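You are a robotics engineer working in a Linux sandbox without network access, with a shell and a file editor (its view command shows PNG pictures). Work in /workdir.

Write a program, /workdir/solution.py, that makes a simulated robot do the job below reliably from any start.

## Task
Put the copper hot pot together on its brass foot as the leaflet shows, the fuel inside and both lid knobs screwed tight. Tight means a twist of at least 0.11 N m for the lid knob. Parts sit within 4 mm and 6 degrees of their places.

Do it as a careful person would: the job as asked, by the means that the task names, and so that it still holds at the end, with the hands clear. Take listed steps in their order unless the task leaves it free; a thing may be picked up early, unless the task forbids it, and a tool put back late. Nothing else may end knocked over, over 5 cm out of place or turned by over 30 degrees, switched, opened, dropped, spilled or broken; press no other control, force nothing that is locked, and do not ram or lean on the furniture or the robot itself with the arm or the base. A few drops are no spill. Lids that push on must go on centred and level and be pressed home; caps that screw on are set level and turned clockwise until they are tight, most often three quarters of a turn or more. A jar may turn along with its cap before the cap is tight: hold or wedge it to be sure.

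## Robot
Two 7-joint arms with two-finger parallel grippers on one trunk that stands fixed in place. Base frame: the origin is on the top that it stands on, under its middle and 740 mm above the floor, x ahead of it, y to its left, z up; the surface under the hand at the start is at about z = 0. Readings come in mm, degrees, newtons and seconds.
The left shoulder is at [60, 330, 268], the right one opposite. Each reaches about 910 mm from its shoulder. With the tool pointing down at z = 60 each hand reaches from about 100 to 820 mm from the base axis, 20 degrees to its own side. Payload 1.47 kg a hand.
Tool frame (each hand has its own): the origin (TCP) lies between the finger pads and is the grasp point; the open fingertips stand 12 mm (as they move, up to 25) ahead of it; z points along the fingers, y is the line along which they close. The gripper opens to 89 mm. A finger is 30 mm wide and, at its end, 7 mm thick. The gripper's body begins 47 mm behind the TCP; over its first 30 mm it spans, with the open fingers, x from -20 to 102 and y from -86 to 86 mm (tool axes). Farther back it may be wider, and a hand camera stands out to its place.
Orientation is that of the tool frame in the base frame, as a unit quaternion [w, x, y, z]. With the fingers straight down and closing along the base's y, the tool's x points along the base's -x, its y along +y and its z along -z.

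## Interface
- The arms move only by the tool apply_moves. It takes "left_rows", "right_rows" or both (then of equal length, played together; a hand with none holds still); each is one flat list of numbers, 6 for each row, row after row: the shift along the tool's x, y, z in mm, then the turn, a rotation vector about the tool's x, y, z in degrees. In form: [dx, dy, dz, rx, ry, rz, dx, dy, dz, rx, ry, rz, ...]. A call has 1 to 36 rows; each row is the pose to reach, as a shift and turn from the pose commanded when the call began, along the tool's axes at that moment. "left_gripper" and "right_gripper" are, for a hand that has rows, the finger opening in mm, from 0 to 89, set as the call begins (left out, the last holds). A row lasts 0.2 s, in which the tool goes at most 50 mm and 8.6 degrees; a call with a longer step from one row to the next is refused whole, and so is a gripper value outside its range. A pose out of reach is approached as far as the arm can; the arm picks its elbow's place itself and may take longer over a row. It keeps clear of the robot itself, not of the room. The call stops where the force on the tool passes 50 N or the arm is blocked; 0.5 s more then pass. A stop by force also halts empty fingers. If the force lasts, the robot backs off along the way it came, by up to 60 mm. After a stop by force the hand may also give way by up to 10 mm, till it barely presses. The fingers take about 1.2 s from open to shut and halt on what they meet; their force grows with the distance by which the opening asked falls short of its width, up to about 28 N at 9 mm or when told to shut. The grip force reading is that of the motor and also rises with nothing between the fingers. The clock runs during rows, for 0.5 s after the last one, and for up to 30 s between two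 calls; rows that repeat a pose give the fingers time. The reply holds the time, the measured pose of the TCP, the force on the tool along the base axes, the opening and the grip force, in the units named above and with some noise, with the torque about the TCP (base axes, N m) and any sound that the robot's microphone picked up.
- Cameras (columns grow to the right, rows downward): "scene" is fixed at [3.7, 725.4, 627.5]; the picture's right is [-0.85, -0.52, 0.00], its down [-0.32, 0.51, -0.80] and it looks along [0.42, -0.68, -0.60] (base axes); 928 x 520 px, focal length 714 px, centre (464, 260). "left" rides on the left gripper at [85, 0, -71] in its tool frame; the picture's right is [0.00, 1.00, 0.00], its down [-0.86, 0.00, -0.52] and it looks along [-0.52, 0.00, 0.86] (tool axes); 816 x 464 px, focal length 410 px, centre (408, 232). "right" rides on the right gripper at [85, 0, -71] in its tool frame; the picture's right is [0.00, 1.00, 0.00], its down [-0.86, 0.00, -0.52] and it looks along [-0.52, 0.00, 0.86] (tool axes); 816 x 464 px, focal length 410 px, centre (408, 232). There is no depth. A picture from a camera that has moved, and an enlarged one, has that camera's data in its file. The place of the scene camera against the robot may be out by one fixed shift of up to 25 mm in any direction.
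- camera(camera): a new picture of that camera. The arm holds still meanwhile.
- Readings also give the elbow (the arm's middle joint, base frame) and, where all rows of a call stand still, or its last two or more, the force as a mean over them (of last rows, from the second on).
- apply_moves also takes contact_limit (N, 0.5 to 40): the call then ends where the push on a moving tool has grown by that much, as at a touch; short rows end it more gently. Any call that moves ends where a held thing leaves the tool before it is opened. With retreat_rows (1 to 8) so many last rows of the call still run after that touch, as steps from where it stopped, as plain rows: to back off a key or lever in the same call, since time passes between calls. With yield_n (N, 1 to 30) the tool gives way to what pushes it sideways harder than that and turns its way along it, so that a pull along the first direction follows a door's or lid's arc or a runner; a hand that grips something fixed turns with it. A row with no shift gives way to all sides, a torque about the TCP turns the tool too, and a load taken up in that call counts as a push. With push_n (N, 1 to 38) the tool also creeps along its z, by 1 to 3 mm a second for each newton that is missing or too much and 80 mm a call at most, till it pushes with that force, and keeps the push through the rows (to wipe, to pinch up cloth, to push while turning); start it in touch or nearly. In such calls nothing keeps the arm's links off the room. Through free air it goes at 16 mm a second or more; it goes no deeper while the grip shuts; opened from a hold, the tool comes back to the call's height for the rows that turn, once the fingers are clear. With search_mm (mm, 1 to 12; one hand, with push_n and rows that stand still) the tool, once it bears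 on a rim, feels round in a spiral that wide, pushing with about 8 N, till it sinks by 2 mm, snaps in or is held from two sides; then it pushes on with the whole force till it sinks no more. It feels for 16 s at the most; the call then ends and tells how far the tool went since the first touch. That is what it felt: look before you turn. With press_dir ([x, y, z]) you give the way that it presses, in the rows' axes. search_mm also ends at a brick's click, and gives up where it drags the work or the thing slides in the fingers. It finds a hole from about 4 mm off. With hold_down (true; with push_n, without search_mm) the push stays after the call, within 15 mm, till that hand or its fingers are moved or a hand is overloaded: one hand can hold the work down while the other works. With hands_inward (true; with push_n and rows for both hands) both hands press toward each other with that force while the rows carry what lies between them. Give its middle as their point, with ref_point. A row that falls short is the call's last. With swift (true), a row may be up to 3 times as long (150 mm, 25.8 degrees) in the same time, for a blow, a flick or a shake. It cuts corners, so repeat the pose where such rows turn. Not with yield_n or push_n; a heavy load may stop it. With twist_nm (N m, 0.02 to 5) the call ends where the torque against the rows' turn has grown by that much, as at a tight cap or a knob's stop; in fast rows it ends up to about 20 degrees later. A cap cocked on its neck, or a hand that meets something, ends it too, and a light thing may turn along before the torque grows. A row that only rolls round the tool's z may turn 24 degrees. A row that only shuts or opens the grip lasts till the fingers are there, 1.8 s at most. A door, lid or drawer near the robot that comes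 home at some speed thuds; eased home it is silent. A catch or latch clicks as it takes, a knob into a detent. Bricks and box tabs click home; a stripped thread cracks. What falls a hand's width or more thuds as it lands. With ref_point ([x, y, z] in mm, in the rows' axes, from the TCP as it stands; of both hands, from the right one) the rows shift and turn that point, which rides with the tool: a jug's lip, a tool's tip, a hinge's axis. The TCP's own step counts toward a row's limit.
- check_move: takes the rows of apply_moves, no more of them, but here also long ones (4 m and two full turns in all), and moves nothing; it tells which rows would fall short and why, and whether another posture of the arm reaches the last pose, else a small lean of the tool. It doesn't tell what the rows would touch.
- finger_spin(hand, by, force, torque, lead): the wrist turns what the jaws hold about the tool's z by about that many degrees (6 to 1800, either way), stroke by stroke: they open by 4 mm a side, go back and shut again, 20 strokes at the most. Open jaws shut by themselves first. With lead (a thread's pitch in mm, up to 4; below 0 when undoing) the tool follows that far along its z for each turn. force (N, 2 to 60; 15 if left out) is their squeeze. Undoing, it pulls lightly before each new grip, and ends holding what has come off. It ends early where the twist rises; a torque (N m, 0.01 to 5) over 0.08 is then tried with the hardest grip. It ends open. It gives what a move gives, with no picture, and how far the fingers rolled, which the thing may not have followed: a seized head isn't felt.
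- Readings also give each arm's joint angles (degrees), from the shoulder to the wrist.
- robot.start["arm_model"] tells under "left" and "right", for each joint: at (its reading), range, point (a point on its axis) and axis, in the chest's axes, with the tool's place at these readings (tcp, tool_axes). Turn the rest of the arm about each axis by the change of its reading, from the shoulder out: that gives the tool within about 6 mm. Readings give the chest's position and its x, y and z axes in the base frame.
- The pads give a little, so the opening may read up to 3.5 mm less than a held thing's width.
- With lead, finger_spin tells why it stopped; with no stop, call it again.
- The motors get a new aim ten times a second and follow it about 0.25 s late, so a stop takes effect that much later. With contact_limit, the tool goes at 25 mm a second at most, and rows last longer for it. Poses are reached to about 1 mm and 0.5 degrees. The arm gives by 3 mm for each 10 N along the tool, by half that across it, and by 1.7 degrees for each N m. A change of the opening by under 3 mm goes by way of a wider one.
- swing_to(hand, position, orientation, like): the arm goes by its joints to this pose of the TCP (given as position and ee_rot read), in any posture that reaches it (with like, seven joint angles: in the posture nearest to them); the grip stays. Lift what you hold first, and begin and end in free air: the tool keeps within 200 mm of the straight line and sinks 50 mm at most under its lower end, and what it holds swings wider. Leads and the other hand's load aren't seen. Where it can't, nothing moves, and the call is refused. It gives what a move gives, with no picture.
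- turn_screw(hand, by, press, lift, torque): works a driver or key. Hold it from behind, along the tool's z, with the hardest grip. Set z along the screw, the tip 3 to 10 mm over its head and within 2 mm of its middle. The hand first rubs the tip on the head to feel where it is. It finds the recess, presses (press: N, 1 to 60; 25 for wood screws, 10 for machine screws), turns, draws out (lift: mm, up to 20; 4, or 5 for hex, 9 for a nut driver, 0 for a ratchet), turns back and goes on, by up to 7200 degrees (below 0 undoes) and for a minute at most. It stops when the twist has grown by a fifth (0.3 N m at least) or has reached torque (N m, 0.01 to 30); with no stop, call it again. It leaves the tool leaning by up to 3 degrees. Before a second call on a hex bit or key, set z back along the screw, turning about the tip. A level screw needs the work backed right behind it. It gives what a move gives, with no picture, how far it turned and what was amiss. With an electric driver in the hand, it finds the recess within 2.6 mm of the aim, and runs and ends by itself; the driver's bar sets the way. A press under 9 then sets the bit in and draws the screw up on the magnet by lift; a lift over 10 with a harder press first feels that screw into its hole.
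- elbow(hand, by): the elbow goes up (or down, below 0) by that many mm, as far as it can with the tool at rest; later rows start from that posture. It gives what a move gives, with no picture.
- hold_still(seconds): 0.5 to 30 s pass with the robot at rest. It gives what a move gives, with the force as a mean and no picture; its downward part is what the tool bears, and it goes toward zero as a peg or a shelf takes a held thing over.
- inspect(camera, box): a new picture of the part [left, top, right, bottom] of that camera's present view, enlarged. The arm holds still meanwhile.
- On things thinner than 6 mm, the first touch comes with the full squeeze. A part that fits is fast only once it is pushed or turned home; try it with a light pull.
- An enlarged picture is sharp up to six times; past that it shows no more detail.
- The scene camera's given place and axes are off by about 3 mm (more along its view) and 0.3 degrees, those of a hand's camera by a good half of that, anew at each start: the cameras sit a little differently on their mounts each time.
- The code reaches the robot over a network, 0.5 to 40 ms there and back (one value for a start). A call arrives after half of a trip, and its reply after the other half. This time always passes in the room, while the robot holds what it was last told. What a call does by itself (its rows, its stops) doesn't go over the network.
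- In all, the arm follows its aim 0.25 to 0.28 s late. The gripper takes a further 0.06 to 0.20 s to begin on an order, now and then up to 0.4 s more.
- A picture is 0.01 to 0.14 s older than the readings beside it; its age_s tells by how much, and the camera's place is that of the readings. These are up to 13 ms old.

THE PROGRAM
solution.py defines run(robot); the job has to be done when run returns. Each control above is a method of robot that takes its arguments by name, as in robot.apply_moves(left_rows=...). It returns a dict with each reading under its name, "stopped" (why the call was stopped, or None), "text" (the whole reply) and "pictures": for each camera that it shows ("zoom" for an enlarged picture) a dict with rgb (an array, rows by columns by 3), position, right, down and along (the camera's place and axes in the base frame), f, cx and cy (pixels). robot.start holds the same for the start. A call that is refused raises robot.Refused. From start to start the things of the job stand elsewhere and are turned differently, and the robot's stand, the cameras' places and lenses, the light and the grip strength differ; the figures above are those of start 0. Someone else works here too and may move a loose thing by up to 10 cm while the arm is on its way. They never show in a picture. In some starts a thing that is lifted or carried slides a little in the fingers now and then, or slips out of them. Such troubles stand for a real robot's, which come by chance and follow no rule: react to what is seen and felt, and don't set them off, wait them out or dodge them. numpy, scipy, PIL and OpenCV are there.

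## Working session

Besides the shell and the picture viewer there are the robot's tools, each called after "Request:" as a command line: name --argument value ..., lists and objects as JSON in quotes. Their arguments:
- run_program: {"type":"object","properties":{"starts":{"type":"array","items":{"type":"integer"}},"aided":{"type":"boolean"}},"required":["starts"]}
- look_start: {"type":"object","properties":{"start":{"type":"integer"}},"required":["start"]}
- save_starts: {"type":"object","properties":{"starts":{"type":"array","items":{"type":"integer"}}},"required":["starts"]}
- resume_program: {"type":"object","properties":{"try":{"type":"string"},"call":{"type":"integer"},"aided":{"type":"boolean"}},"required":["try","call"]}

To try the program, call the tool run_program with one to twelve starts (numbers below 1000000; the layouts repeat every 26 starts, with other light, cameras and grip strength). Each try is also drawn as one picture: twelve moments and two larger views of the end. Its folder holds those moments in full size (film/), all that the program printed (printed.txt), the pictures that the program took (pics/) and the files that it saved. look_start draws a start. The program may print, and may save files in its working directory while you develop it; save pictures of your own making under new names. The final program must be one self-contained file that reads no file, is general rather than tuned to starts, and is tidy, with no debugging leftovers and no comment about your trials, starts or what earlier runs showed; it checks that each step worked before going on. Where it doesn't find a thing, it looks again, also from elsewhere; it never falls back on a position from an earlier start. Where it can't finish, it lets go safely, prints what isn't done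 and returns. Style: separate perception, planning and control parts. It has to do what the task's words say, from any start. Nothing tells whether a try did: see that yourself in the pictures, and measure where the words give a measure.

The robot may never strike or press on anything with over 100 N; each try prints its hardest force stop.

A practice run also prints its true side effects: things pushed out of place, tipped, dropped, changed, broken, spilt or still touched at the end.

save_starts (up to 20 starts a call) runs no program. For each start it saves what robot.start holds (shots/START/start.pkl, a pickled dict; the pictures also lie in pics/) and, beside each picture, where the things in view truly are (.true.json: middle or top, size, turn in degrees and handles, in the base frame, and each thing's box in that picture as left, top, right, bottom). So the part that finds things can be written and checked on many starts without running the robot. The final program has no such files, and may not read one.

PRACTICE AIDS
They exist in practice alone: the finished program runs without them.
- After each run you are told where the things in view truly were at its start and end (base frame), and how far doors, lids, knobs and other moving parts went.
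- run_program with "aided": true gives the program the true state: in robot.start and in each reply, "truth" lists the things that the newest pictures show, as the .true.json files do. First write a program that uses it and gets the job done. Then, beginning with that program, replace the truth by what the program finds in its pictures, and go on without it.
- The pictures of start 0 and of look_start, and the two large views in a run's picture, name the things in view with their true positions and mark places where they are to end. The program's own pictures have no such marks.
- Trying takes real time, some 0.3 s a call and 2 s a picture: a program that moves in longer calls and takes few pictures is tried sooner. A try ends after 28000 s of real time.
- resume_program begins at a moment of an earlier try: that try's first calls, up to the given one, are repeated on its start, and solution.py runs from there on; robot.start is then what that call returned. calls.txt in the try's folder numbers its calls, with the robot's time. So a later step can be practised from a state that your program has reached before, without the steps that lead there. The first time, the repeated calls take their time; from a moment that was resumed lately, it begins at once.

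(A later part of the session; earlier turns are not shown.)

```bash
        """Let the arm come to rest, and bring the aim a little nearer to where it is."""
        if not self.at_rest:
            self.follow([self.aim])
            miss = self.aim.inverse() @ self.tool
            self.aim = self.aim @ Pose(0.3 * miss.p, turn(0.3 * rotation_vector(miss.R)))
            self.at_rest = True

    def settle(self, goal, point, tolerance):
        """Each move lands a little differently: repeat it till a point of the tool frame is on target."""
        for _ in range(8):
            self.line(goal)
            self.rest()
            if level_distance(self.tool(point), goal(point)) < tolerance:
                break

    def twist(self):
        """The mean torque against a clockwise turn."""
        torques = []
        for _ in range(4):
            self.follow([self.aim])
            torques.append(self.reading("wrist_torque")[2])
        return float(np.mean(torques))

    def look(self, point=None, radius=None):
        """A picture of the hand's camera, enlarged round the point if one is given."""
        self.rest()
        if point is None:
            picture = self.call("camera", camera=self.name)["pictures"][self.name]
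        else:
            size = np.array(self.lens["rgb"].shape[1::-1])
            *offset, depth = (self.tool @ self.mount).inverse()(point)
            half = size * np.clip(self.lens["f"] * radius / depth / size[1], 1 / 12, 1 / 2)
            middle = np.clip((self.lens["cx"], self.lens["cy"]) + self.lens["f"] * np.array(offset) / depth, half, size - half)
            box = [int(round(v)) for v in (*(middle - half), *(middle + half))]
            picture = self.call("inspect", camera=self.name, box=box)["pictures"]["zoom"]
        return View(picture, self.mount, self.tool, self.opening)

    def look_at(self, body, margin=12.0):
        return self.look(body.middle, np.hypot(body.shape.radius, 0.3 * body.shape.height) + margin)


EOF
cat > src/60_task.py <<'EOF'
# ======================================================================================
# Control: the job
# ======================================================================================

SEEN = 0.6                  # least support of a fit that is believed
TIGHT = 0.17                # the twist that a knob is given; 0.11 is asked
THREAD = 900.0              # a knob runs freely for at least this many degrees
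ATTEMPTS = 6


class Unfinished(Exception):
    """The job cannot go on."""


@dataclass
class Transfer:
    """One way to take a part from where it is to where it goes."""
    cost: float
    arm: Arm
    yaw: float
    lean: float
    final_yaw: float
    target: np.ndarray
    stroke: float = 0.0     # how far the hand can turn clockwise there


@dataclass
class Load:
    """A part in a hand; held is its pose in the tool frame."""
    arm: Arm
    shape: Shape
    held: Pose

    @property
    def body(self):
        return Body(self.shape, self.arm.tool @ self.held)

    def tool_for(self, pose):
        return pose @ self.held.inverse()


class Assembly:
    def __init__(self, robot):
        readings = dict(robot.start)
        self.arms = [Arm(robot, name, readings) for name in ("right", "left")]
        self.room = Room()
        self.loose = []         # parts that are still to be fitted, where they were last seen
        self.built = []         # the pot so far, from the foot up
        self.load = None

    # ---- what is where ---------------------------------------------------------------

    def part(self, shape):
        return next(body for body in self.built if body.shape is shape)

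    def others(self, body=None):
        return [other for other in self.loose + self.built if other is not body]

    def near(self, body):
        return [other for other in self.others(body) if level_distance(other.pose.p, body.pose.p) < 200]

    def cost(self, arm, pose, opening, bodies):
        return strain(arm.shoulder, pose) + self.room.risk(pose, hand_points(opening), bodies)

    def view_cost(self, arm, pose):
        wrist = wrap(tool_yaw(pose) - azimuth(pose.p - arm.shoulder))
        return self.cost(arm, pose, MAX_OPENING, self.others()) + 0.002 * abs(wrist - arm.wrist)

    # ---- getting about ---------------------------------------------------------------

    def use(self, arm):
        for other in self.arms:
            if other is not arm and not other.parked:
                self.park(other)

    def park(self, arm):
        bearing = 60 * arm.side
        wrist = np.clip(arm.wrist, -100, 100)
        self.travel(arm, Pose([*(arm.shoulder + 330 * heading(bearing))[:2], 330], tool_down(bearing + wrist)))
        arm.parked = True

    def travel(self, arm, goal):
        """Go there over everything in the way; an empty hand opens once it has risen."""
        points, opening = hand_points(MAX_OPENING), MAX_OPENING
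        if self.load and self.load.arm is arm:
            points = np.concatenate([hand_points(GRIPS[self.load.shape].width), self.load.held(underside(self.load.shape))])
            opening = None
        arm.move(route(arm.shoulder, arm.aim, goal, arm.wrist, self.room, points, self.others()), opening)

    def go_and_see(self, arm, body, yaws=YAWS):
        self.use(arm)
        self.travel(arm, min((close_view(body, yaw) for yaw in yaws), key=lambda pose: self.view_cost(arm, pose)))
        return arm.look_at(body, 25)

    def best_arm(self, *points):
        """The arm that reaches all of these places with most ease."""
        def effort(arm):
            poses = [Pose(point + 60 * UP, tool_down(azimuth(point - arm.shoulder))) for point in points]
            return sum(strain(arm.shoulder, pose) for pose in poses) + 0.2 * arm.parked
        return min(self.arms, key=effort)

    # ---- finding things --------------------------------------------------------------

    def scan(self, arm, radius, bearing):
        yaw = bearing + 90 * arm.side
        self.travel(arm, Pose([*(arm.shoulder + radius * heading(bearing))[:2], 400], tool_down(yaw)))
        return arm.look()

    def survey(self, radius=350.0, shift=0.0):
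        """Wide pictures of the whole table, taken by each arm as it swings outward."""
        views = []
        for arm in self.arms:
            for bearing in np.arange(-30, 100 if arm.side > 0 else 20, 40):
                views.append(self.scan(arm, radius, (bearing + shift) * arm.side))
            if arm.side < 0:
                self.park(arm)
        return views

    def take_stock(self):
        """Find all the parts, the surest first so that no place is given to two of them."""
        views = self.survey()
        wanted = [FOOT] + [step.shape for step in STEPS]
        found = [(merit, shape, pose) for shape in dict.fromkeys(wanted) for merit, pose in find_candidates(views, shape)]
        for merit, shape, pose in sorted(found, key=lambda entry: -entry[0]):
            body = Body(shape, pose)
            if merit > 0.2 and shape in wanted and not any(body.overlaps(other) for other in self.loose):
                wanted.remove(shape)
                self.loose.append(body)
        bases = [Body(ARM_BASE, upright([*arm.shoulder[:2], 0])) for arm in self.arms]
        for view in views:
            self.room.carve(view, self.loose + bases)

    def search_views(self, place):
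        """Ever more pictures: round the place where a part was, then of the whole table."""
        if place is not None:
            arm = self.best_arm(place)
            self.use(arm)
            views = []
            for turn_by in (0, 80):
                poses = [viewpoint(place, 400, yaw) for yaw in YAWS if abs(wrap(yaw - tool_yaw(arm.aim))) >= turn_by]
                self.travel(arm, min(poses, key=lambda pose: self.view_cost(arm, pose)))
                views.append(arm.look())
                yield views
        for radius, shift in ((350, 0), (430, 15), (280, -10)):
            self.use(self.arms[0])
            yield self.survey(radius, shift)

    def examine(self, body, arm, yaws=YAWS):
        """Look closely at a part that stands on the table; True if it is there."""
        fit = fit_standing(self.go_and_see(arm, body, yaws), body.shape, body.pose, self.near(body), search=16)
        if fit.support >= SEEN:
            body.pose = fit.pose
        return fit.support >= SEEN

    def search(self, shape, place):
        ruled_out = []
        for views in self.search_views(place):
            for merit, pose in find_candidates(views, shape, self.others() + ruled_out)[:2]:
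                body = Body(shape, pose)
                if merit > 0.15:
                    if self.examine(body, self.best_arm(pose.p)):
                        self.loose.append(body)
                        return body
                    ruled_out.append(body)
        raise Unfinished(f"the {shape.name} is not to be found")

    def calibrate(self, arm):
        """Find the camera's true pose on the hand from three views of a wide part."""
        def views_of(body, yaw):
            point = body.pose(body.shape.height * UP)
            return [viewpoint(point, distance, yaw + turn_by) for turn_by, distance in ((-90, 225), (0, 300), (90, 225))]

        def cost(body, yaw):
            return sum(self.view_cost(arm, pose) for pose in views_of(body, yaw)) + 0.5 * (body.shape is not FOOT)

        wide = [body for body in self.loose + self.built[-3:] + self.built[:-3][::-1] if body.shape in (FOOT, BOWL, LID)]
        wide = [body for body in wide if not any(other.bottom > body.bottom + 30 and other.shape.radius > 70 for other in self.near(body))]
        body, yaw = min(((body, yaw) for body in wide for yaw in YAWS[::2]), key=lambda option: cost(*option))
        poses = views_of(body, yaw)
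        self.use(arm)
        views, fits = [], []
        for pose in poses[::-1] if arm.wrist > 0 else poses:
            self.travel(arm, pose)
            views.append(arm.look_at(body, 20))
            fits.append(fit_standing(views[-1], body.shape, body.pose, self.near(body), search=12))
            if fits[-1].support < SEEN:
                self.loose = [other for other in self.loose if other is not body]
                raise Setback(f"the {body.shape.name} is not where it was")
        mount, place, spread = fit_mount(views, body, [fit.pose for fit in fits], self.near(body), arm.mount)
        if spread > 0.3:
            raise Setback("the views for the camera's place do not agree")
        arm.mount, arm.calibrated = mount, True
        body.pose = Pose(place, body.pose.R)

    # ---- choosing how ----------------------------------------------------------------

    def transfers(self, body, targets, leans, wanted_yaw=None):
        """All ways to bring the part to one of the targets, the cheapest first."""
        shape, grip = body.shape, GRIPS[body.shape]
        others = self.others(body)
        options = []
        for arm, lean in product(self.arms, leans):
            def pick_cost(yaw):
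                return (self.cost(arm, grasp_pose(shape, body.pose, yaw, lean), grip.open, others)
                        + 0.5 * self.view_cost(arm, close_view(body, yaw)))

            @lru_cache(None)
            def place_cost(index, yaw):
                around = [other for other in others if other not in self.built or targets[index][2] == 0]
                return self.cost(arm, grasp_pose(shape, upright(targets[index]), yaw, lean), grip.open, around)

            for yaw in YAWS:
                cost = pick_cost(yaw) + 0.04 * abs(lean) + 0.3 * arm.parked
                finals = YAWS if wanted_yaw is None else yaw + wanted_yaw - body.pose.yaw + np.array([0, 180])
                for (index, target), final in product(enumerate(targets), finals):
                    twists = [wrap(a - azimuth(p - arm.shoulder)) for a, p in ((yaw, body.pose.p), (final, target))]
                    total = cost + place_cost(index, final) + 0.002 * abs(twists[0] - twists[1])
                    options.append(Transfer(total, arm, yaw, lean, final, target))
        return sorted(options, key=lambda option: option.cost)

    def strokes(self, arm, place, outward):
        """(cost, first yaw, sweep) of the turns that keep the fingers clear of the chimney."""
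        options = []
        for first, sweep in ((40, 80), (40, 50), (10, 50), (40, 25), (-15, 25)):
            ends = [grasp_pose(KNOB, upright(place), outward + first - by) for by in (0, sweep)]
            twists = [wrap(tool_yaw(pose) - azimuth(pose.p - arm.shoulder)) for pose in ends]
            if twists[0] > twists[1]:
                cost = sum(self.cost(arm, pose, GRIPS[KNOB].open, self.loose) for pose in ends)
                options.append((cost + 0.03 * (80 - sweep), outward + first, sweep))
        return options

    def knob_transfers(self, body, studs):
        """All ways to bring a knob to one of the studs, given as (place, outward azimuth)."""
        others = self.others(body)
        options = []
        for arm in self.arms:
            turns = [(place, *stroke) for place, outward in studs for stroke in self.strokes(arm, place, outward)]
            for yaw in YAWS:
                cost = (self.cost(arm, grasp_pose(KNOB, body.pose, yaw), GRIPS[KNOB].open, others)
                        + 0.5 * self.view_cost(arm, close_view(body, yaw)) + 0.3 * arm.parked)
                options += [Transfer(cost + more, arm, yaw, 0.0, first, place, sweep) for place, more, first, sweep in turns]
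        return sorted(options, key=lambda option: option.cost)

    def best_stud_line(self):
        """The direction for the handles and studs that suits the arms that will screw the knobs on."""
        middle = self.part(FOOT).pose.p + 115 * UP
        knobs = [body.pose.p for body in self.loose if body.shape is KNOB]
        arms = [self.best_arm(middle, *knobs[index:index + 1]) for index in (0, 1)]

        def cost(yaw):
            return sum(min((stroke[0] for stroke in self.strokes(arm, middle + STUD_CIRCLE * heading(side), side)), default=9)
                       for arm, side in zip(arms, (yaw, yaw + 180)))
        return min(YAWS, key=cost)

    def first_in_reach(self, body, options):
        """The first of the options that the arm can truly do, or None."""
        @lru_cache(None)
        def can_pick(arm, yaw, lean):
            grasp = grasp_pose(body.shape, body.pose, yaw, lean)
            return arm.can_reach([grasp.shifted(100 * UP), grasp.shifted(-2 * UP)])

        @lru_cache(None)
        def can_place(arm, target, yaw, lean, stroke):
            ends = [grasp_pose(body.shape, upright(np.subtract(target, 3 * UP)), yaw - by, lean) for by in (0, stroke)]
            return arm.can_reach([ends[0].shifted(100 * UP), *ends])

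        for option in options:
            if option.cost > options[0].cost + 4 or can_pick.cache_info().misses + can_place.cache_info().misses > 40:
                break
            self.use(option.arm)
            if can_pick(option.arm, option.yaw, option.lean) and can_place(
                    option.arm, tuple(option.target), option.final_yaw, option.lean, option.stroke):
                return option
        return None

    def plan(self, step, body, yaw_known):
        base = self.part(step.base)
        if step.shape is KNOB:
            studs = [(stud_place(base, side) + step.seat * UP, base.pose.yaw + side) for side in (0, 180)]
            screwed = [other.pose.p for other in self.built if other.shape is KNOB]
            studs = [stud for stud in studs if all(level_distance(stud[0], place) > 30 for place in screwed)]
            return self.first_in_reach(body, self.knob_transfers(body, studs))
        wanted_yaw = None
        if yaw_known:
            wanted_yaw = base.pose.yaw if step.shape is LID else self.best_stud_line()
        return self.first_in_reach(body, self.transfers(body, [base.pose.p + step.seat * UP], (0, 10, -10), wanted_yaw))

    # ---- taking and putting ----------------------------------------------------------

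    def measure_yaw(self, arm, body, view=None):
        """Find the lid's studs or the bowl's handles; a handle shows well only from its own side."""
        rod = STUD if body.shape is LID else HANDLE
        for _ in range(4):
            view = view or arm.look_at(body, 25)
            placed = fit_standing(view, body.shape, body.pose, self.near(body), search=3)
            fit = fit_yaw(view, Body(body.shape, placed.pose), rod, self.near(body))
            facing = abs(wrap(fit.pose.yaw - tool_yaw(view.tool), 180)) < 35
            if fit.support >= 0.5 and fit.points >= 20 and (facing or rod is STUD):
                body.pose = fit.pose
                return
            yaw = fit.pose.yaw if fit.support >= 0.4 and not facing else tool_yaw(view.tool) + 65
            view = self.go_and_see(arm, body, (yaw, yaw + 180))
        raise Setback(f"the fittings of the {body.shape.name} cannot be made out")

    def pick(self, body, transfer):
        arm, shape, grip = transfer.arm, body.shape, GRIPS[body.shape]
        above = (shape.height - grip.tips + 12) * UP
        hover = grasp_pose(shape, body.pose, transfer.yaw, transfer.lean).shifted(above)
        if np.linalg.norm(rotation_vector(arm.aim.R.T @ hover.R)) > 3 or level_distance(arm.aim.p, hover.p) > 90:
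            self.travel(arm, hover.shifted(50 * UP))
        arm.line(hover, opening=grip.open)
        fit = fit_standing(arm.look_at(body), shape, body.pose, self.near(body), search=5)
        if fit.support < SEEN:
            raise Setback(f"the {shape.name} is no longer under the hand")
        body.pose = fit.pose
        grasp = grasp_pose(shape, body.pose, transfer.yaw, transfer.lean)
        if level_distance(grasp.p, hover.p) > 2:
            arm.line(grasp.shifted(above))
        if arm.lower(grasp, gentle=0):
            raise Setback(f"the fingers met something on the way to the {shape.name}")
        arm.set_fingers(0)
        if abs(arm.opening - grip.width) > 3.5:
            raise Setback(f"the fingers closed to {arm.opening:.0f} mm on the {shape.name}")
        self.load = Load(arm, shape, arm.tool.inverse() @ body.pose.shifted(-arm.tool.R[:, 1] * (
            (body.pose.p - arm.tool.p) @ arm.tool.R[:, 1] + grip.offset)))
        self.loose.remove(body)
        arm.rise(25, step=8)

    def holding(self):
        return abs(self.load.arm.opening - GRIPS[self.load.shape].width) < 4.2

    def measure_load(self, view):
        """Where the part now sits in the fingers."""
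        load = self.load
        fit = fit_held(view, load.shape, load.body.pose, swing=3)
        if fit.support < 0.8:
            wide = fit_held(view, load.shape, load.body.pose, search=9, swing=18)
            fit = wide if wide.support > fit.support + 0.05 else fit
        if fit.support < SEEN or not self.holding():
            raise Setback(f"the {load.shape.name} does not sit right in the fingers")
        if load.shape is LID:
            studs = fit_yaw(view, Body(LID, fit.pose), STUD, search=15)
            fit = studs if studs.support >= 0.5 and studs.points >= 20 else fit
        load.held = view.tool.inverse() @ fit.pose

    def remeasure(self, view, body):
        """Correct the place of a part of the pot, if enough of it is in sight."""
        fit = fit_standing(view, body.shape, body.pose, [self.load.body, *self.near(body)], search=3, slack=(2, 2, 0, 0, 0, 0))
        if fit.points >= 40 and fit.support >= SEEN:
            body.pose = fit.pose
        elif fit.points >= 100 and fit.support < 0.3:
            raise Setback(f"the {body.shape.name} is not where it was")

    def release(self):
        load, self.load = self.load, None
        load.arm.set_fingers(load.arm.opening + 14)
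        body = Body(load.shape, load.body.pose)
        load.arm.rise(load.shape.height - GRIPS[load.shape].tips + 10, step=12)
        return body

    def seat(self, step, yaw):
        """Lower the part in the hand onto its base till it bears there."""
        load, base = self.load, self.part(step.base)
        arm = load.arm
        top = max(body.pose.p[2] + body.shape.height for body in self.built)
        target = upright(base.pose.p + step.seat * UP, yaw)
        above = (top + 18 - target.p[2]) * UP
        self.travel(arm, load.tool_for(target.shifted(above)))
        for _ in range(3):
            view = arm.look_at(Body(load.shape, load.body.pose.shifted(-10 * UP)), 25)
            self.measure_load(view)
            self.remeasure(view, base)
            target = upright(base.pose.p + step.seat * UP, yaw)
            goal = load.tool_for(target)
            arm.line(goal.shifted(above))
            if step.shape is TABLET:
                fingertips = goal(hand_points(GRIPS[TABLET].width))[:, 2].min()
                if not arm.lower(goal.shifted((top + 1.5 - fingertips) * UP)) or load.body.pose.p[2] < top - 5:
                    return
            elif arm.lower(goal.shifted(-3.5 * UP)) and self.holding() and abs(load.body.pose.p[2] - target.p[2]) < 2.2:
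                return
            print(f"The {step.shape.name} stopped {load.body.pose.p[2] - target.p[2]:.1f} mm over its seat.")
            arm.line(goal.shifted(above), step=10)
        raise Setback(f"the {step.shape.name} does not go home")

    def put_down(self):
        """Stand the part in the hand on a free place of the mat."""
        load = self.load
        arm, body = load.arm, load.body
        places = self.room.free_places(load.shape, self.others())
        reach = np.linalg.norm((places - arm.shoulder)[:, :2], axis=1)
        way = np.linalg.norm((places - body.pose.p)[:, :2], axis=1) + 5 * np.maximum(abs(reach - 400) - 130, 0)
        goals = [load.tool_for(upright(place, body.pose.yaw + by)) for place in places[np.argsort(way)[:200:10]] for by in YAWS[::2]]
        goal = min(goals, key=lambda pose: self.view_cost(arm, pose))
        self.travel(arm, goal.shifted(30 * UP))
        arm.lower(goal.shifted(-4 * UP))
        self.loose.append(self.release())

    # ---- the knobs -------------------------------------------------------------------

    def start_knob(self, transfer, yaw):
        """Push the knob in the hand over its stud, down to where the thread begins."""
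        load, lid = self.load, self.part(LID)
        arm = load.arm
        side = min((0, 180), key=lambda side: level_distance(stud_place(lid, side), transfer.target))

        def over_stud(height):
            return load.tool_for(upright(stud_place(lid, side) + height * UP, yaw))

        self.travel(arm, over_stud(STUD_TIP + 13))
        for _ in range(4):
            self.remeasure(arm.look(), lid)
            view = arm.look(load.body.pose.p, 32)
            self.measure_load(view)
            stud = fit_yaw(view, lid, STUD, [load.body], search=4)
            if stud.support >= 0.5:
                lid.pose = stud.pose
            if (arm.tool.R @ load.held.axis)[2] < np.cos(np.radians(8)):
                raise Setback("the knob sits askew in the fingers")
            arm.settle(over_stud(STUD_TIP + 2), load.held.p, 0.4)
            arm.follow([arm.aim] * 12, push_n=6)
            if load.body.pose.p[2] - lid.pose.p[2] > STUD_TIP - 5.5:
                arm.follow([arm.aim] * 5, push_n=6, search_mm=2)
            if self.holding() and STUD_TIP - 11 < load.body.pose.p[2] - lid.pose.p[2] < STUD_TIP - 5.5:
                return
            print(f"The knob stopped {load.body.pose.p[2] - lid.pose.p[2]:.1f} mm over the lid's underside.")
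            arm.line(over_stud(STUD_TIP + 13), step=8)
        raise Setback("the knob does not go over its stud")

    def screw_knob(self, transfer):
        """Turn the knob clockwise, stroke by stroke, till it is tight."""
        arm, place = self.load.arm, self.load.body.pose.p
        first, sweep = transfer.final_yaw, transfer.stroke

        def turning(by, step):
            count = int(np.ceil(abs(by) / step))
            return [arm.aim.turned(turn(-by * share * UP), place) for share in np.arange(1, count + 1) / count]

        def left_to_turn():
            return wrap(tool_yaw(arm.tool) - first + sweep)

        turned = 0.0
        while turned < 2 * THREAD:
            stopped = arm.follow(turning(sweep, 7.5 if turned + sweep < THREAD else 3), push_n=2, twist_nm=0.07)
            while stopped and left_to_turn() > -3:
                twist = arm.twist()
                if twist >= TIGHT:
                    arm.follow(turning(-3.3, 1))        # the twist has pushed the lid off centre
                    return
                arm.follow(turning(np.clip((TIGHT + 0.02 - twist) / 0.015, 2, 5), 2.5))
            turned += sweep
            arm.set_fingers(GRIPS[KNOB].width + 8)
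            regrip = grasp_pose(KNOB, upright(place - 1.5 * UP), first)
            arm.move(line_path(arm.aim, regrip, turn_step=16), swift=True)
            arm.set_fingers(0)
            if not self.holding():
                raise Setback("the knob is gone from its stud")
        raise Setback("the knob does not come tight")

    # ---- the steps -------------------------------------------------------------------

    def check_fitted(self, arm, step, body):
        """Look at the part that was let go; True if it sits where it should."""
        base = self.part(step.base)
        view = self.go_and_see(arm, body, tool_yaw(arm.aim) + np.array([0, -30, 30]))
        if step.shape is KNOB:
            self.check_lid(arm.look(), base)
            side = min((0, 180), key=lambda side: level_distance(stud_place(base, side), body.pose.p))
            place = stud_place(base, side) + step.seat * UP
        else:
            place = base.pose.p + step.seat * UP
        fit = fit_standing(view, body.shape, upright(place, body.pose.yaw), self.near(body), search=6, slack=(5, 5, 1.5, 2, 2, 0))
        if fit.support < SEEN:
            return False
        off, high = level_distance(fit.pose.p, place), fit.pose.p[2] - place[2]
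        level = fit_standing(view, body.shape, upright([*fit.pose.p[:2], place[2]], body.pose.yaw), self.near(body), 1.5, (2, 2, 0, 0, 0, 0))
        print(f"  {body.shape.name}: {off:.1f} mm off, {high:.1f} mm high, {fit.pose.tilt:.1f} degrees askew; {fit.support:.2f} {level.support:.2f}")
        body.pose = fit.pose
        if off > 3 or abs(high) > 2.5 or fit.pose.tilt > 4:
            return False
        body.pose = level.pose
        if step.shape in (BOWL, LID):
            self.measure_yaw(arm, body, view)
        return step.shape is not LID or abs(wrap(body.pose.yaw - base.pose.yaw, 180)) < 3

    def check_lid(self, view, lid):
        fit = fit_standing(view, LID, lid.pose, self.near(lid), search=6, slack=(5, 5, 0, 0, 0, 0))
        if fit.support >= SEEN:
            lid.pose = fit.pose

    def fetch(self, step):
        """Find the step's part, look at it closely and choose how to take it."""
        foot = self.part(FOOT).pose.p
        known = sorted((body for body in self.loose if body.shape is step.shape), key=lambda body: -level_distance(body.pose.p, foot))
        body = known[0] if known else self.search(step.shape, None)
        for _ in range(3):
            transfer = self.plan(step, body, False)
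            arm = transfer.arm if transfer else self.best_arm(body.pose.p)
            if not arm.calibrated:
                self.calibrate(arm)
            if not self.examine(body, arm, [transfer.yaw] if transfer else YAWS):
                print(f"The {step.shape.name} is not where it was.")
                self.loose.remove(body)
                body = self.search(step.shape, body.pose.p)
                continue
            if step.shape in (BOWL, LID):
                self.measure_yaw(arm, body)
                transfer = self.plan(step, body, True)
            if transfer:
                return body, transfer
            self.bring_nearer(body)
            body = self.loose[-1]
        raise Setback(f"the {step.shape.name} cannot be taken")

    def bring_nearer(self, body):
        """Move a part that cannot go straight to the pot to a place from where it can."""
        arm = self.best_arm(self.part(FOOT).pose.p)
        places = self.room.free_places(body.shape, self.others())
        reach = np.linalg.norm((places - arm.shoulder)[:, :2], axis=1)
        way = np.linalg.norm(places - body.pose.p, axis=1) + 10 * np.maximum(abs(reach - 400) - 130, 0)
        transfer = self.first_in_reach(body, self.transfers(body, places[np.argsort(way)[:120:30]], (0, 15, -15, 30, -30, 42, -42)))
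        if not transfer:
            raise Unfinished(f"the {body.shape.name} is out of reach")
        yaw = body.pose.yaw + transfer.final_yaw - transfer.yaw
        self.pick(body, transfer)
        goal = self.load.tool_for(upright(transfer.target, yaw))
        self.travel(transfer.arm, goal.shifted(30 * UP))
        self.measure_load(transfer.arm.look_at(self.load.body))
        transfer.arm.lower(self.load.tool_for(upright(transfer.target - 3.5 * UP, yaw)))
        self.loose.append(self.release())

    def attempt(self, step):
        body, transfer = self.fetch(step)
        yaw = body.pose.yaw + transfer.final_yaw - transfer.yaw
        self.pick(body, transfer)
        if step.shape is KNOB:
            self.start_knob(transfer, yaw)
            self.screw_knob(transfer)
        else:
            self.seat(step, yaw)
        body = self.release()
        self.loose.append(body)
        if not self.check_fitted(transfer.arm, step, body):
            raise Setback(f"the {step.shape.name} does not sit right")
        self.loose.remove(body)
        self.built.append(body)

    def recover(self):
        """Free the hands after a setback."""
        if self.load and self.holding():
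            self.put_down()
        elif self.load:
            self.loose.append(Body(self.load.shape, upright([*self.load.body.pose.p[:2], 0])))
            self.load = None
        for arm in self.arms:
            if not arm.parked:
                if arm.opening < 75 and arm.reading("finger_force") > 5:
                    arm.set_fingers(arm.opening + 14)
                arm.follow(line_path(arm.aim, arm.aim.shifted(max(0, min(60, 300 - arm.aim.p[2])) * UP), 15))

    def find_foot(self):
        feet = [body for body in self.loose if body.shape is FOOT]
        foot = feet[0] if feet else self.search(FOOT, None)
        arm = self.best_arm(foot.pose.p, *[body.pose.p for body in self.loose if body.shape is CUP])
        if not arm.calibrated:
            self.calibrate(arm)
        self.loose.remove(foot)
        self.built.append(foot)

    def persist(self, action, name):
        for _ in range(ATTEMPTS):
            try:
                return action()
            except Setback as setback:
                print(f"Setback: {setback}.")
                self.recover()
        raise Unfinished(f"{name} failed {ATTEMPTS} times")

    def build(self):
        self.persist(self.take_stock, "the survey")
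        self.persist(self.find_foot, "finding the foot")
        for step in STEPS:
            self.persist(lambda: self.attempt(step), f"fitting the {step.shape.name}")
            print(f"The {step.shape.name} is fitted.")


def run(robot):
    job = Assembly(robot)
    try:
        job.build()
        print("The hot pot is together.")
    except (Unfinished, Setback) as reason:
        left = ", ".join(step.shape.name for step in STEPS[max(len(job.built) - 1, 0):])
        print(f"Not done: {left}; {reason}.")
    for arm in job.arms:
        if not arm.parked:
            job.park(arm)
EOF
python3 - <<'EOF'
s=open('/workdir/src/00_geometry.py').read()
s=s.replace('from functools import cached_property','from functools import cached_property, lru_cache\nfrom itertools import product')
open('/workdir/src/00_geometry.py','w').write(s)
s=open('/workdir/src/10_parts.py').read()
s=s.replace('''@dataclass
class Body:
    """A part at a pose."""
    shape: Shape
    pose: Pose
''','''@dataclass(eq=False)
class Body:
    """A part at a pose."""
    shape: Shape
    pose: Pose

    @property
    def middle(self):
        return self.pose(self.shape.height / 2 * UP)

    @property
    def half_width(self):
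        tilt = np.radians(self.pose.tilt)
        return float(np.hypot(self.shape.radius, self.shape.height / 2 * np.sin(tilt)))

    @property
    def bottom(self):
        tilt = np.radians(self.pose.tilt)
        return self.middle[2] - self.shape.height / 2 * abs(np.cos(tilt)) - self.shape.radius * np.sin(tilt)

    def overlaps(self, other):
        return level_distance(self.middle, other.middle) < 0.7 * (self.shape.radius + other.shape.radius)
''')
s=s.replace('''

@dataclass(frozen=True)
class Rod:''','''ARM_BASE = Shape("arm base", ((0, 0), (65, 0), (65, 200), (0, 200)), (), (), ())


@dataclass(frozen=True)
class Rod:''').replace('@dataclass(frozen=True)\nclass Shape','@dataclass(frozen=True, eq=False)\nclass Shape')
open('/workdir/src/10_parts.py','w').write(s)
s=open('/workdir/src/20_fit.py').read()
s=s.replace('''def fit_mount(views, shape, poses, mount):''','''def fit_mount(views, body, poses, others, mount):''').replace('RimEdges(view, shape, pose, (), 0.5)','RimEdges(view, body.shape, pose, others, 0.5)')
s=s.replace('upright([values[6], values[7], 0])','upright([values[6], values[7], height])').replace('''    middle = np.mean([pose.p for pose in poses], 0)
''','''    middle = np.mean([pose.p for pose in poses], 0)
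    height = body.pose.p[2] if body.pose.p[2] > 3 else 0.0
''').replace('''    return *unpack(values), 0.3''','''    mount, pose = unpack(values)
    return mount, pose.p, 0.3''')
open('/workdir/src/20_fit.py','w').write(s)
EOF
sed -n '/^def fit_mount/,$p' src/20_fit.py
```

```text
def fit_mount(views, body, poses, others, mount):
    """The camera's pose on the hand that makes several views of one standing part agree."""
    edges = [RimEdges(view, body.shape, pose, others, 0.5) for view, pose in zip(views, poses)]
    middle = np.mean([pose.p for pose in poses], 0)
    height = body.pose.p[2] if body.pose.p[2] > 3 else 0.0

    def unpack(values):
        return mount @ Pose(values[:3], turn(values[3:6])), upright([values[6], values[7], height])

    def gaps(values):
        trial, pose = unpack(values)
        for view in views:
            view.camera = view.tool @ trial
        return np.concatenate([e.gaps(pose) / 0.3 for e in edges] + [values[:6] / (0.5, 0.5, 0.5, 0.05, 0.05, 0.05)])

    values = least_squares(gaps, np.r_[np.zeros(6), middle[:2]], loss="soft_l1").x
    mount, pose = unpack(values)
    return mount, pose.p, 0.3 * float(np.median(abs(gaps(values))))
```

```bash
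cd /workdir && cat build.sh && wc -l src/*.py && cat src/00_geometry.py src/10_parts.py
```

```text
#!/bin/sh
# ./build.sh -> final file; ./build.sh x -> with dev/x.py appended
cat src/*.py > solution.py
for f in "$@"; do cat dev/$f.py >> solution.py; done
python3 -c "compile(open('solution.py').read(),'solution.py','exec')"
  103 src/00_geometry.py
  131 src/10_parts.py
  311 src/20_fit.py
   52 src/30_find.py
  166 src/40_plan.py
  133 src/50_arm.py
  597 src/60_task.py
 1493 total
"""Assemble the copper hot pot on its brass foot, in the order of its leaflet.

Every part is a solid of revolution. The hand cameras find the parts by their rims, measure
each one again in the fingers, and check it once it is let go. Lengths are in mm, angles in
degrees, forces in N and torques in N m.
"""
from dataclasses import dataclass
from functools import cached_property, lru_cache
from itertools import product

import cv2
import numpy as np
from scipy.optimize import least_squares
from scipy.spatial.transform import Rotation


# ======================================================================================
# Geometry
# ======================================================================================

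UP = np.array([0.0, 0.0, 1.0])


def wrap(angle, period=360.0):
    return (angle + period / 2) % period - period / 2


def unit(vector):
    return vector / (np.linalg.norm(vector, axis=-1, keepdims=True) + 1e-12)


def heading(angle):
    """Level unit vectors at these azimuths."""
    angle = np.radians(angle)
    return np.stack([np.cos(angle), np.sin(angle), np.zeros_like(angle)], -1)


def azimuth(vector):
    return float(np.degrees(np.arctan2(vector[1], vector[0])))


def turn(rotation_vector):
    return Rotation.from_rotvec(np.asarray(rotation_vector, float), degrees=True).as_matrix()


def rotation_vector(matrix):
    return Rotation.from_matrix(matrix).as_rotvec(degrees=True)


def turn_between(start, end):
    """The shortest rotation that takes one unit vector to another."""
    axis = np.cross(start, end)
    return turn(unit(axis) * np.degrees(np.arctan2(np.linalg.norm(axis), start @ end)))


def level_distance(a, b):
    return float(np.hypot(a[0] - b[0], a[1] - b[1]))


class Pose:
    """A place p and axes R; calling it takes points from its own frame to the outer one."""

    def __init__(self, p=(0, 0, 0), R=None):
        self.p = np.array(p, float)
        self.R = np.eye(3) if R is None else np.array(R, float)

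    def __call__(self, points):
        return np.asarray(points, float) @ self.R.T + self.p

    def __matmul__(self, other):
        return Pose(self(other.p), self.R @ other.R)

    def inverse(self):
        return Pose(-self.R.T @ self.p, self.R.T)

    def shifted(self, shift):
        return Pose(self.p + shift, self.R)

    def turned(self, rotation, pivot):
        return Pose(pivot + rotation @ (self.p - pivot), rotation @ self.R)

    @property
    def axis(self):
        return self.R[:, 2]

    @property
    def yaw(self):
        return azimuth(self.R[:, 0])

    @property
    def tilt(self):
        return float(np.degrees(np.arccos(np.clip(self.R[2, 2], -1, 1))))


def upright(place, yaw=0.0):
    return Pose(place, turn(UP * yaw))


def tool_down(yaw, lean=0.0):
    """Fingers down, camera on the side of yaw; a positive lean points them away from it."""
    return turn(UP * yaw) @ turn([0, lean, 0]) @ np.diag([1.0, -1.0, -1.0])


# ======================================================================================
# The parts and the hand
# ======================================================================================

@dataclass(frozen=True, eq=False)
class Shape:
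    """A solid of revolution, with (radius, height) pairs measured from its underside."""
    name: str
    profile: tuple          # closed outline of its section
    rims: tuple             # the circles that show as crisp edges
    patch: tuple            # a circle that shows its colour
    tint: tuple             # that colour against the mat's: log green/red, green/blue, brightness

    @cached_property
    def radius(self):
        return max(r for r, _ in self.profile)

    @cached_property
    def height(self):
        return max(z for _, z in self.profile)


FOOT = Shape(
    "brass foot",
    ((0, 0), (73, 0), (73, 14), (70, 14), (67.2, 6), (42, 6), (42, 11), (39, 14), (30, 14),
     (27.3, 11), (27.3, 6), (0, 6)),
    ((73, 14), (70, 14), (39, 14), (30, 14), (27.3, 11)),
    (58, 6), (-0.28, 0.17, -0.05))
CUP = Shape(
    "fuel cup",
    ((0, 0), (25, 0), (26, 1), (26, 22), (24, 22), (24, 3), (0, 3)),
    ((26, 22), (24, 22)),
    (19, 18), (-0.11, -0.27, -0.33))
TABLET = Shape(
    "fuel tablet",
    ((0, 0), (19.4, 0), (19.4, 17.4), (0, 17.4)),
    ((19.4, 17.4), (19.4, 0.6)),
    (12, 15), (-0.94, -0.31, 0.36))
STAND = Shape(
    "vented stand",
    ((43.2, 0), (45, 0), (45, 58), (43.2, 58)),
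    ((45, 58), (43.2, 58)),
    (44, 50), (-0.33, -0.11, -0.33))
BOWL = Shape(
    "copper bowl",
    ((28, 0), (41, 0), (42, 6), (52, 6), (68, 14), (77, 28), (80, 42), (80, 56.2), (77.5, 56.2),
     (77.5, 42), (74, 28), (66, 17), (50, 12), (30, 14), (24.4, 62.3), (20.6, 62.3),
     (20.6, 71), (18.7, 75), (17.2, 75), (17.2, 60.5)),
    ((80, 56.2), (77.5, 56.2), (24.4, 62.3), (18.7, 75), (17.2, 75)),
    (62, 48), (-0.17, -0.21, -0.08))
CHIMNEY = Shape(
    "copper chimney",
    ((22.4, 0), (24.4, 0), (20, 70), (17.9, 70)),
    ((20, 70), (17.9, 70), (24.4, 0)),
    (18, 45), (-0.41, -0.15, -0.39))
LID = Shape(
    "ring lid",
    ((73, 0), (75, 0), (76, 6), (81, 6), (81, 9), (29.5, 19), (29.5, 31.3), (26.4, 31.3),
     (26.4, 16), (73, 6)),
    ((81, 9), (29.5, 31.3), (26.4, 31.3), (26.5, 16)),
    (62, 12), (-0.5, -0.02, -0.07))
KNOB = Shape(
    "lid knob",
    ((0, 0), (7.5, 0), (7.5, 7), (12.5, 11), (12.5, 21), (9, 25), (0, 25)),
    ((12.5, 21), (9, 25), (12.5, 11), (7.5, 0)),
    (6, 17), (-0.07, -0.33, -0.56))
DAMPER = Shape(
    "brass damper",
    ((0, 0), (13, 0), (16.5, 4), (16.5, 8), (23, 8), (23, 11), (5, 15), (5, 20), (8, 20),
     (8, 30), (6, 32), (0, 32)),
    ((23, 11), (23, 8), (8, 30), (6, 32), (8, 20)),
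    (15, 11), (-0.3, 0.11, -0.22))ARM_BASE = Shape("arm base", ((0, 0), (65, 0), (65, 200), (0, 200)), (), (), ())


@dataclass(frozen=True)
class Rod:
    """A fitting that a part has twice, on its +x and -x sides: points along its middle line."""
    points: np.ndarray
    radius: float


STUD_CIRCLE, STUD_TIP = 65.0, 19.5
STUD = Rod(STUD_CIRCLE * heading(0) + np.linspace(11, STUD_TIP - 0.5, 12)[:, None] * UP, 2.5)
HANDLE = Rod(np.array([82.6, 0, 36.5]) + 13 * heading(np.linspace(115, 425, 24))[:, [2, 0, 1]], 1.7)

MAT_CHROMA = (0.4, 0.09)    # log green/red and green/blue of the mat, before a camera's colour cast

CAMERA_MOUNT = Pose([85, 0, -71], turn([0, -31.15, 0]) @ turn([0, 0, 90]))     # as drawn, in the tool frame
MAX_OPENING = 89.0


def fingertip_reach(opening):
    """How far the fingertips stand ahead of the TCP; the linkage carries them on an arc."""
    return float(np.interp(opening, (0, 25, 40, 50, 60, 75, 89), (24.4, 25.1, 24.3, 23, 21.1, 17.2, 12.3)))


def finger_boxes(opening):
    """Low and high corners of boxes that enclose the two fingers, in the tool frame."""
    tip, inner = fingertip_reach(opening), opening / 2
    boxes = []
    for thickness, back, front in ((8, 60, -1), (15, 60, 15), (30, 80, 38)):
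        for side in (1, -1):
            near, far = sorted((side * (inner - 0.3), side * (inner + thickness)))
            boxes.append(((-16.5, near, tip - back), (16.5, far, tip - front)))
    return np.array(boxes)


@dataclass(eq=False)
class Body:
    """A part at a pose."""
    shape: Shape
    pose: Pose

    @property
    def middle(self):
        return self.pose(self.shape.height / 2 * UP)

    @property
    def half_width(self):
        tilt = np.radians(self.pose.tilt)
        return float(np.hypot(self.shape.radius, self.shape.height / 2 * np.sin(tilt)))

    @property
    def bottom(self):
        tilt = np.radians(self.pose.tilt)
        return self.middle[2] - self.shape.height / 2 * abs(np.cos(tilt)) - self.shape.radius * np.sin(tilt)

    def overlaps(self, other):
        return level_distance(self.middle, other.middle) < 0.7 * (self.shape.radius + other.shape.radius)
```

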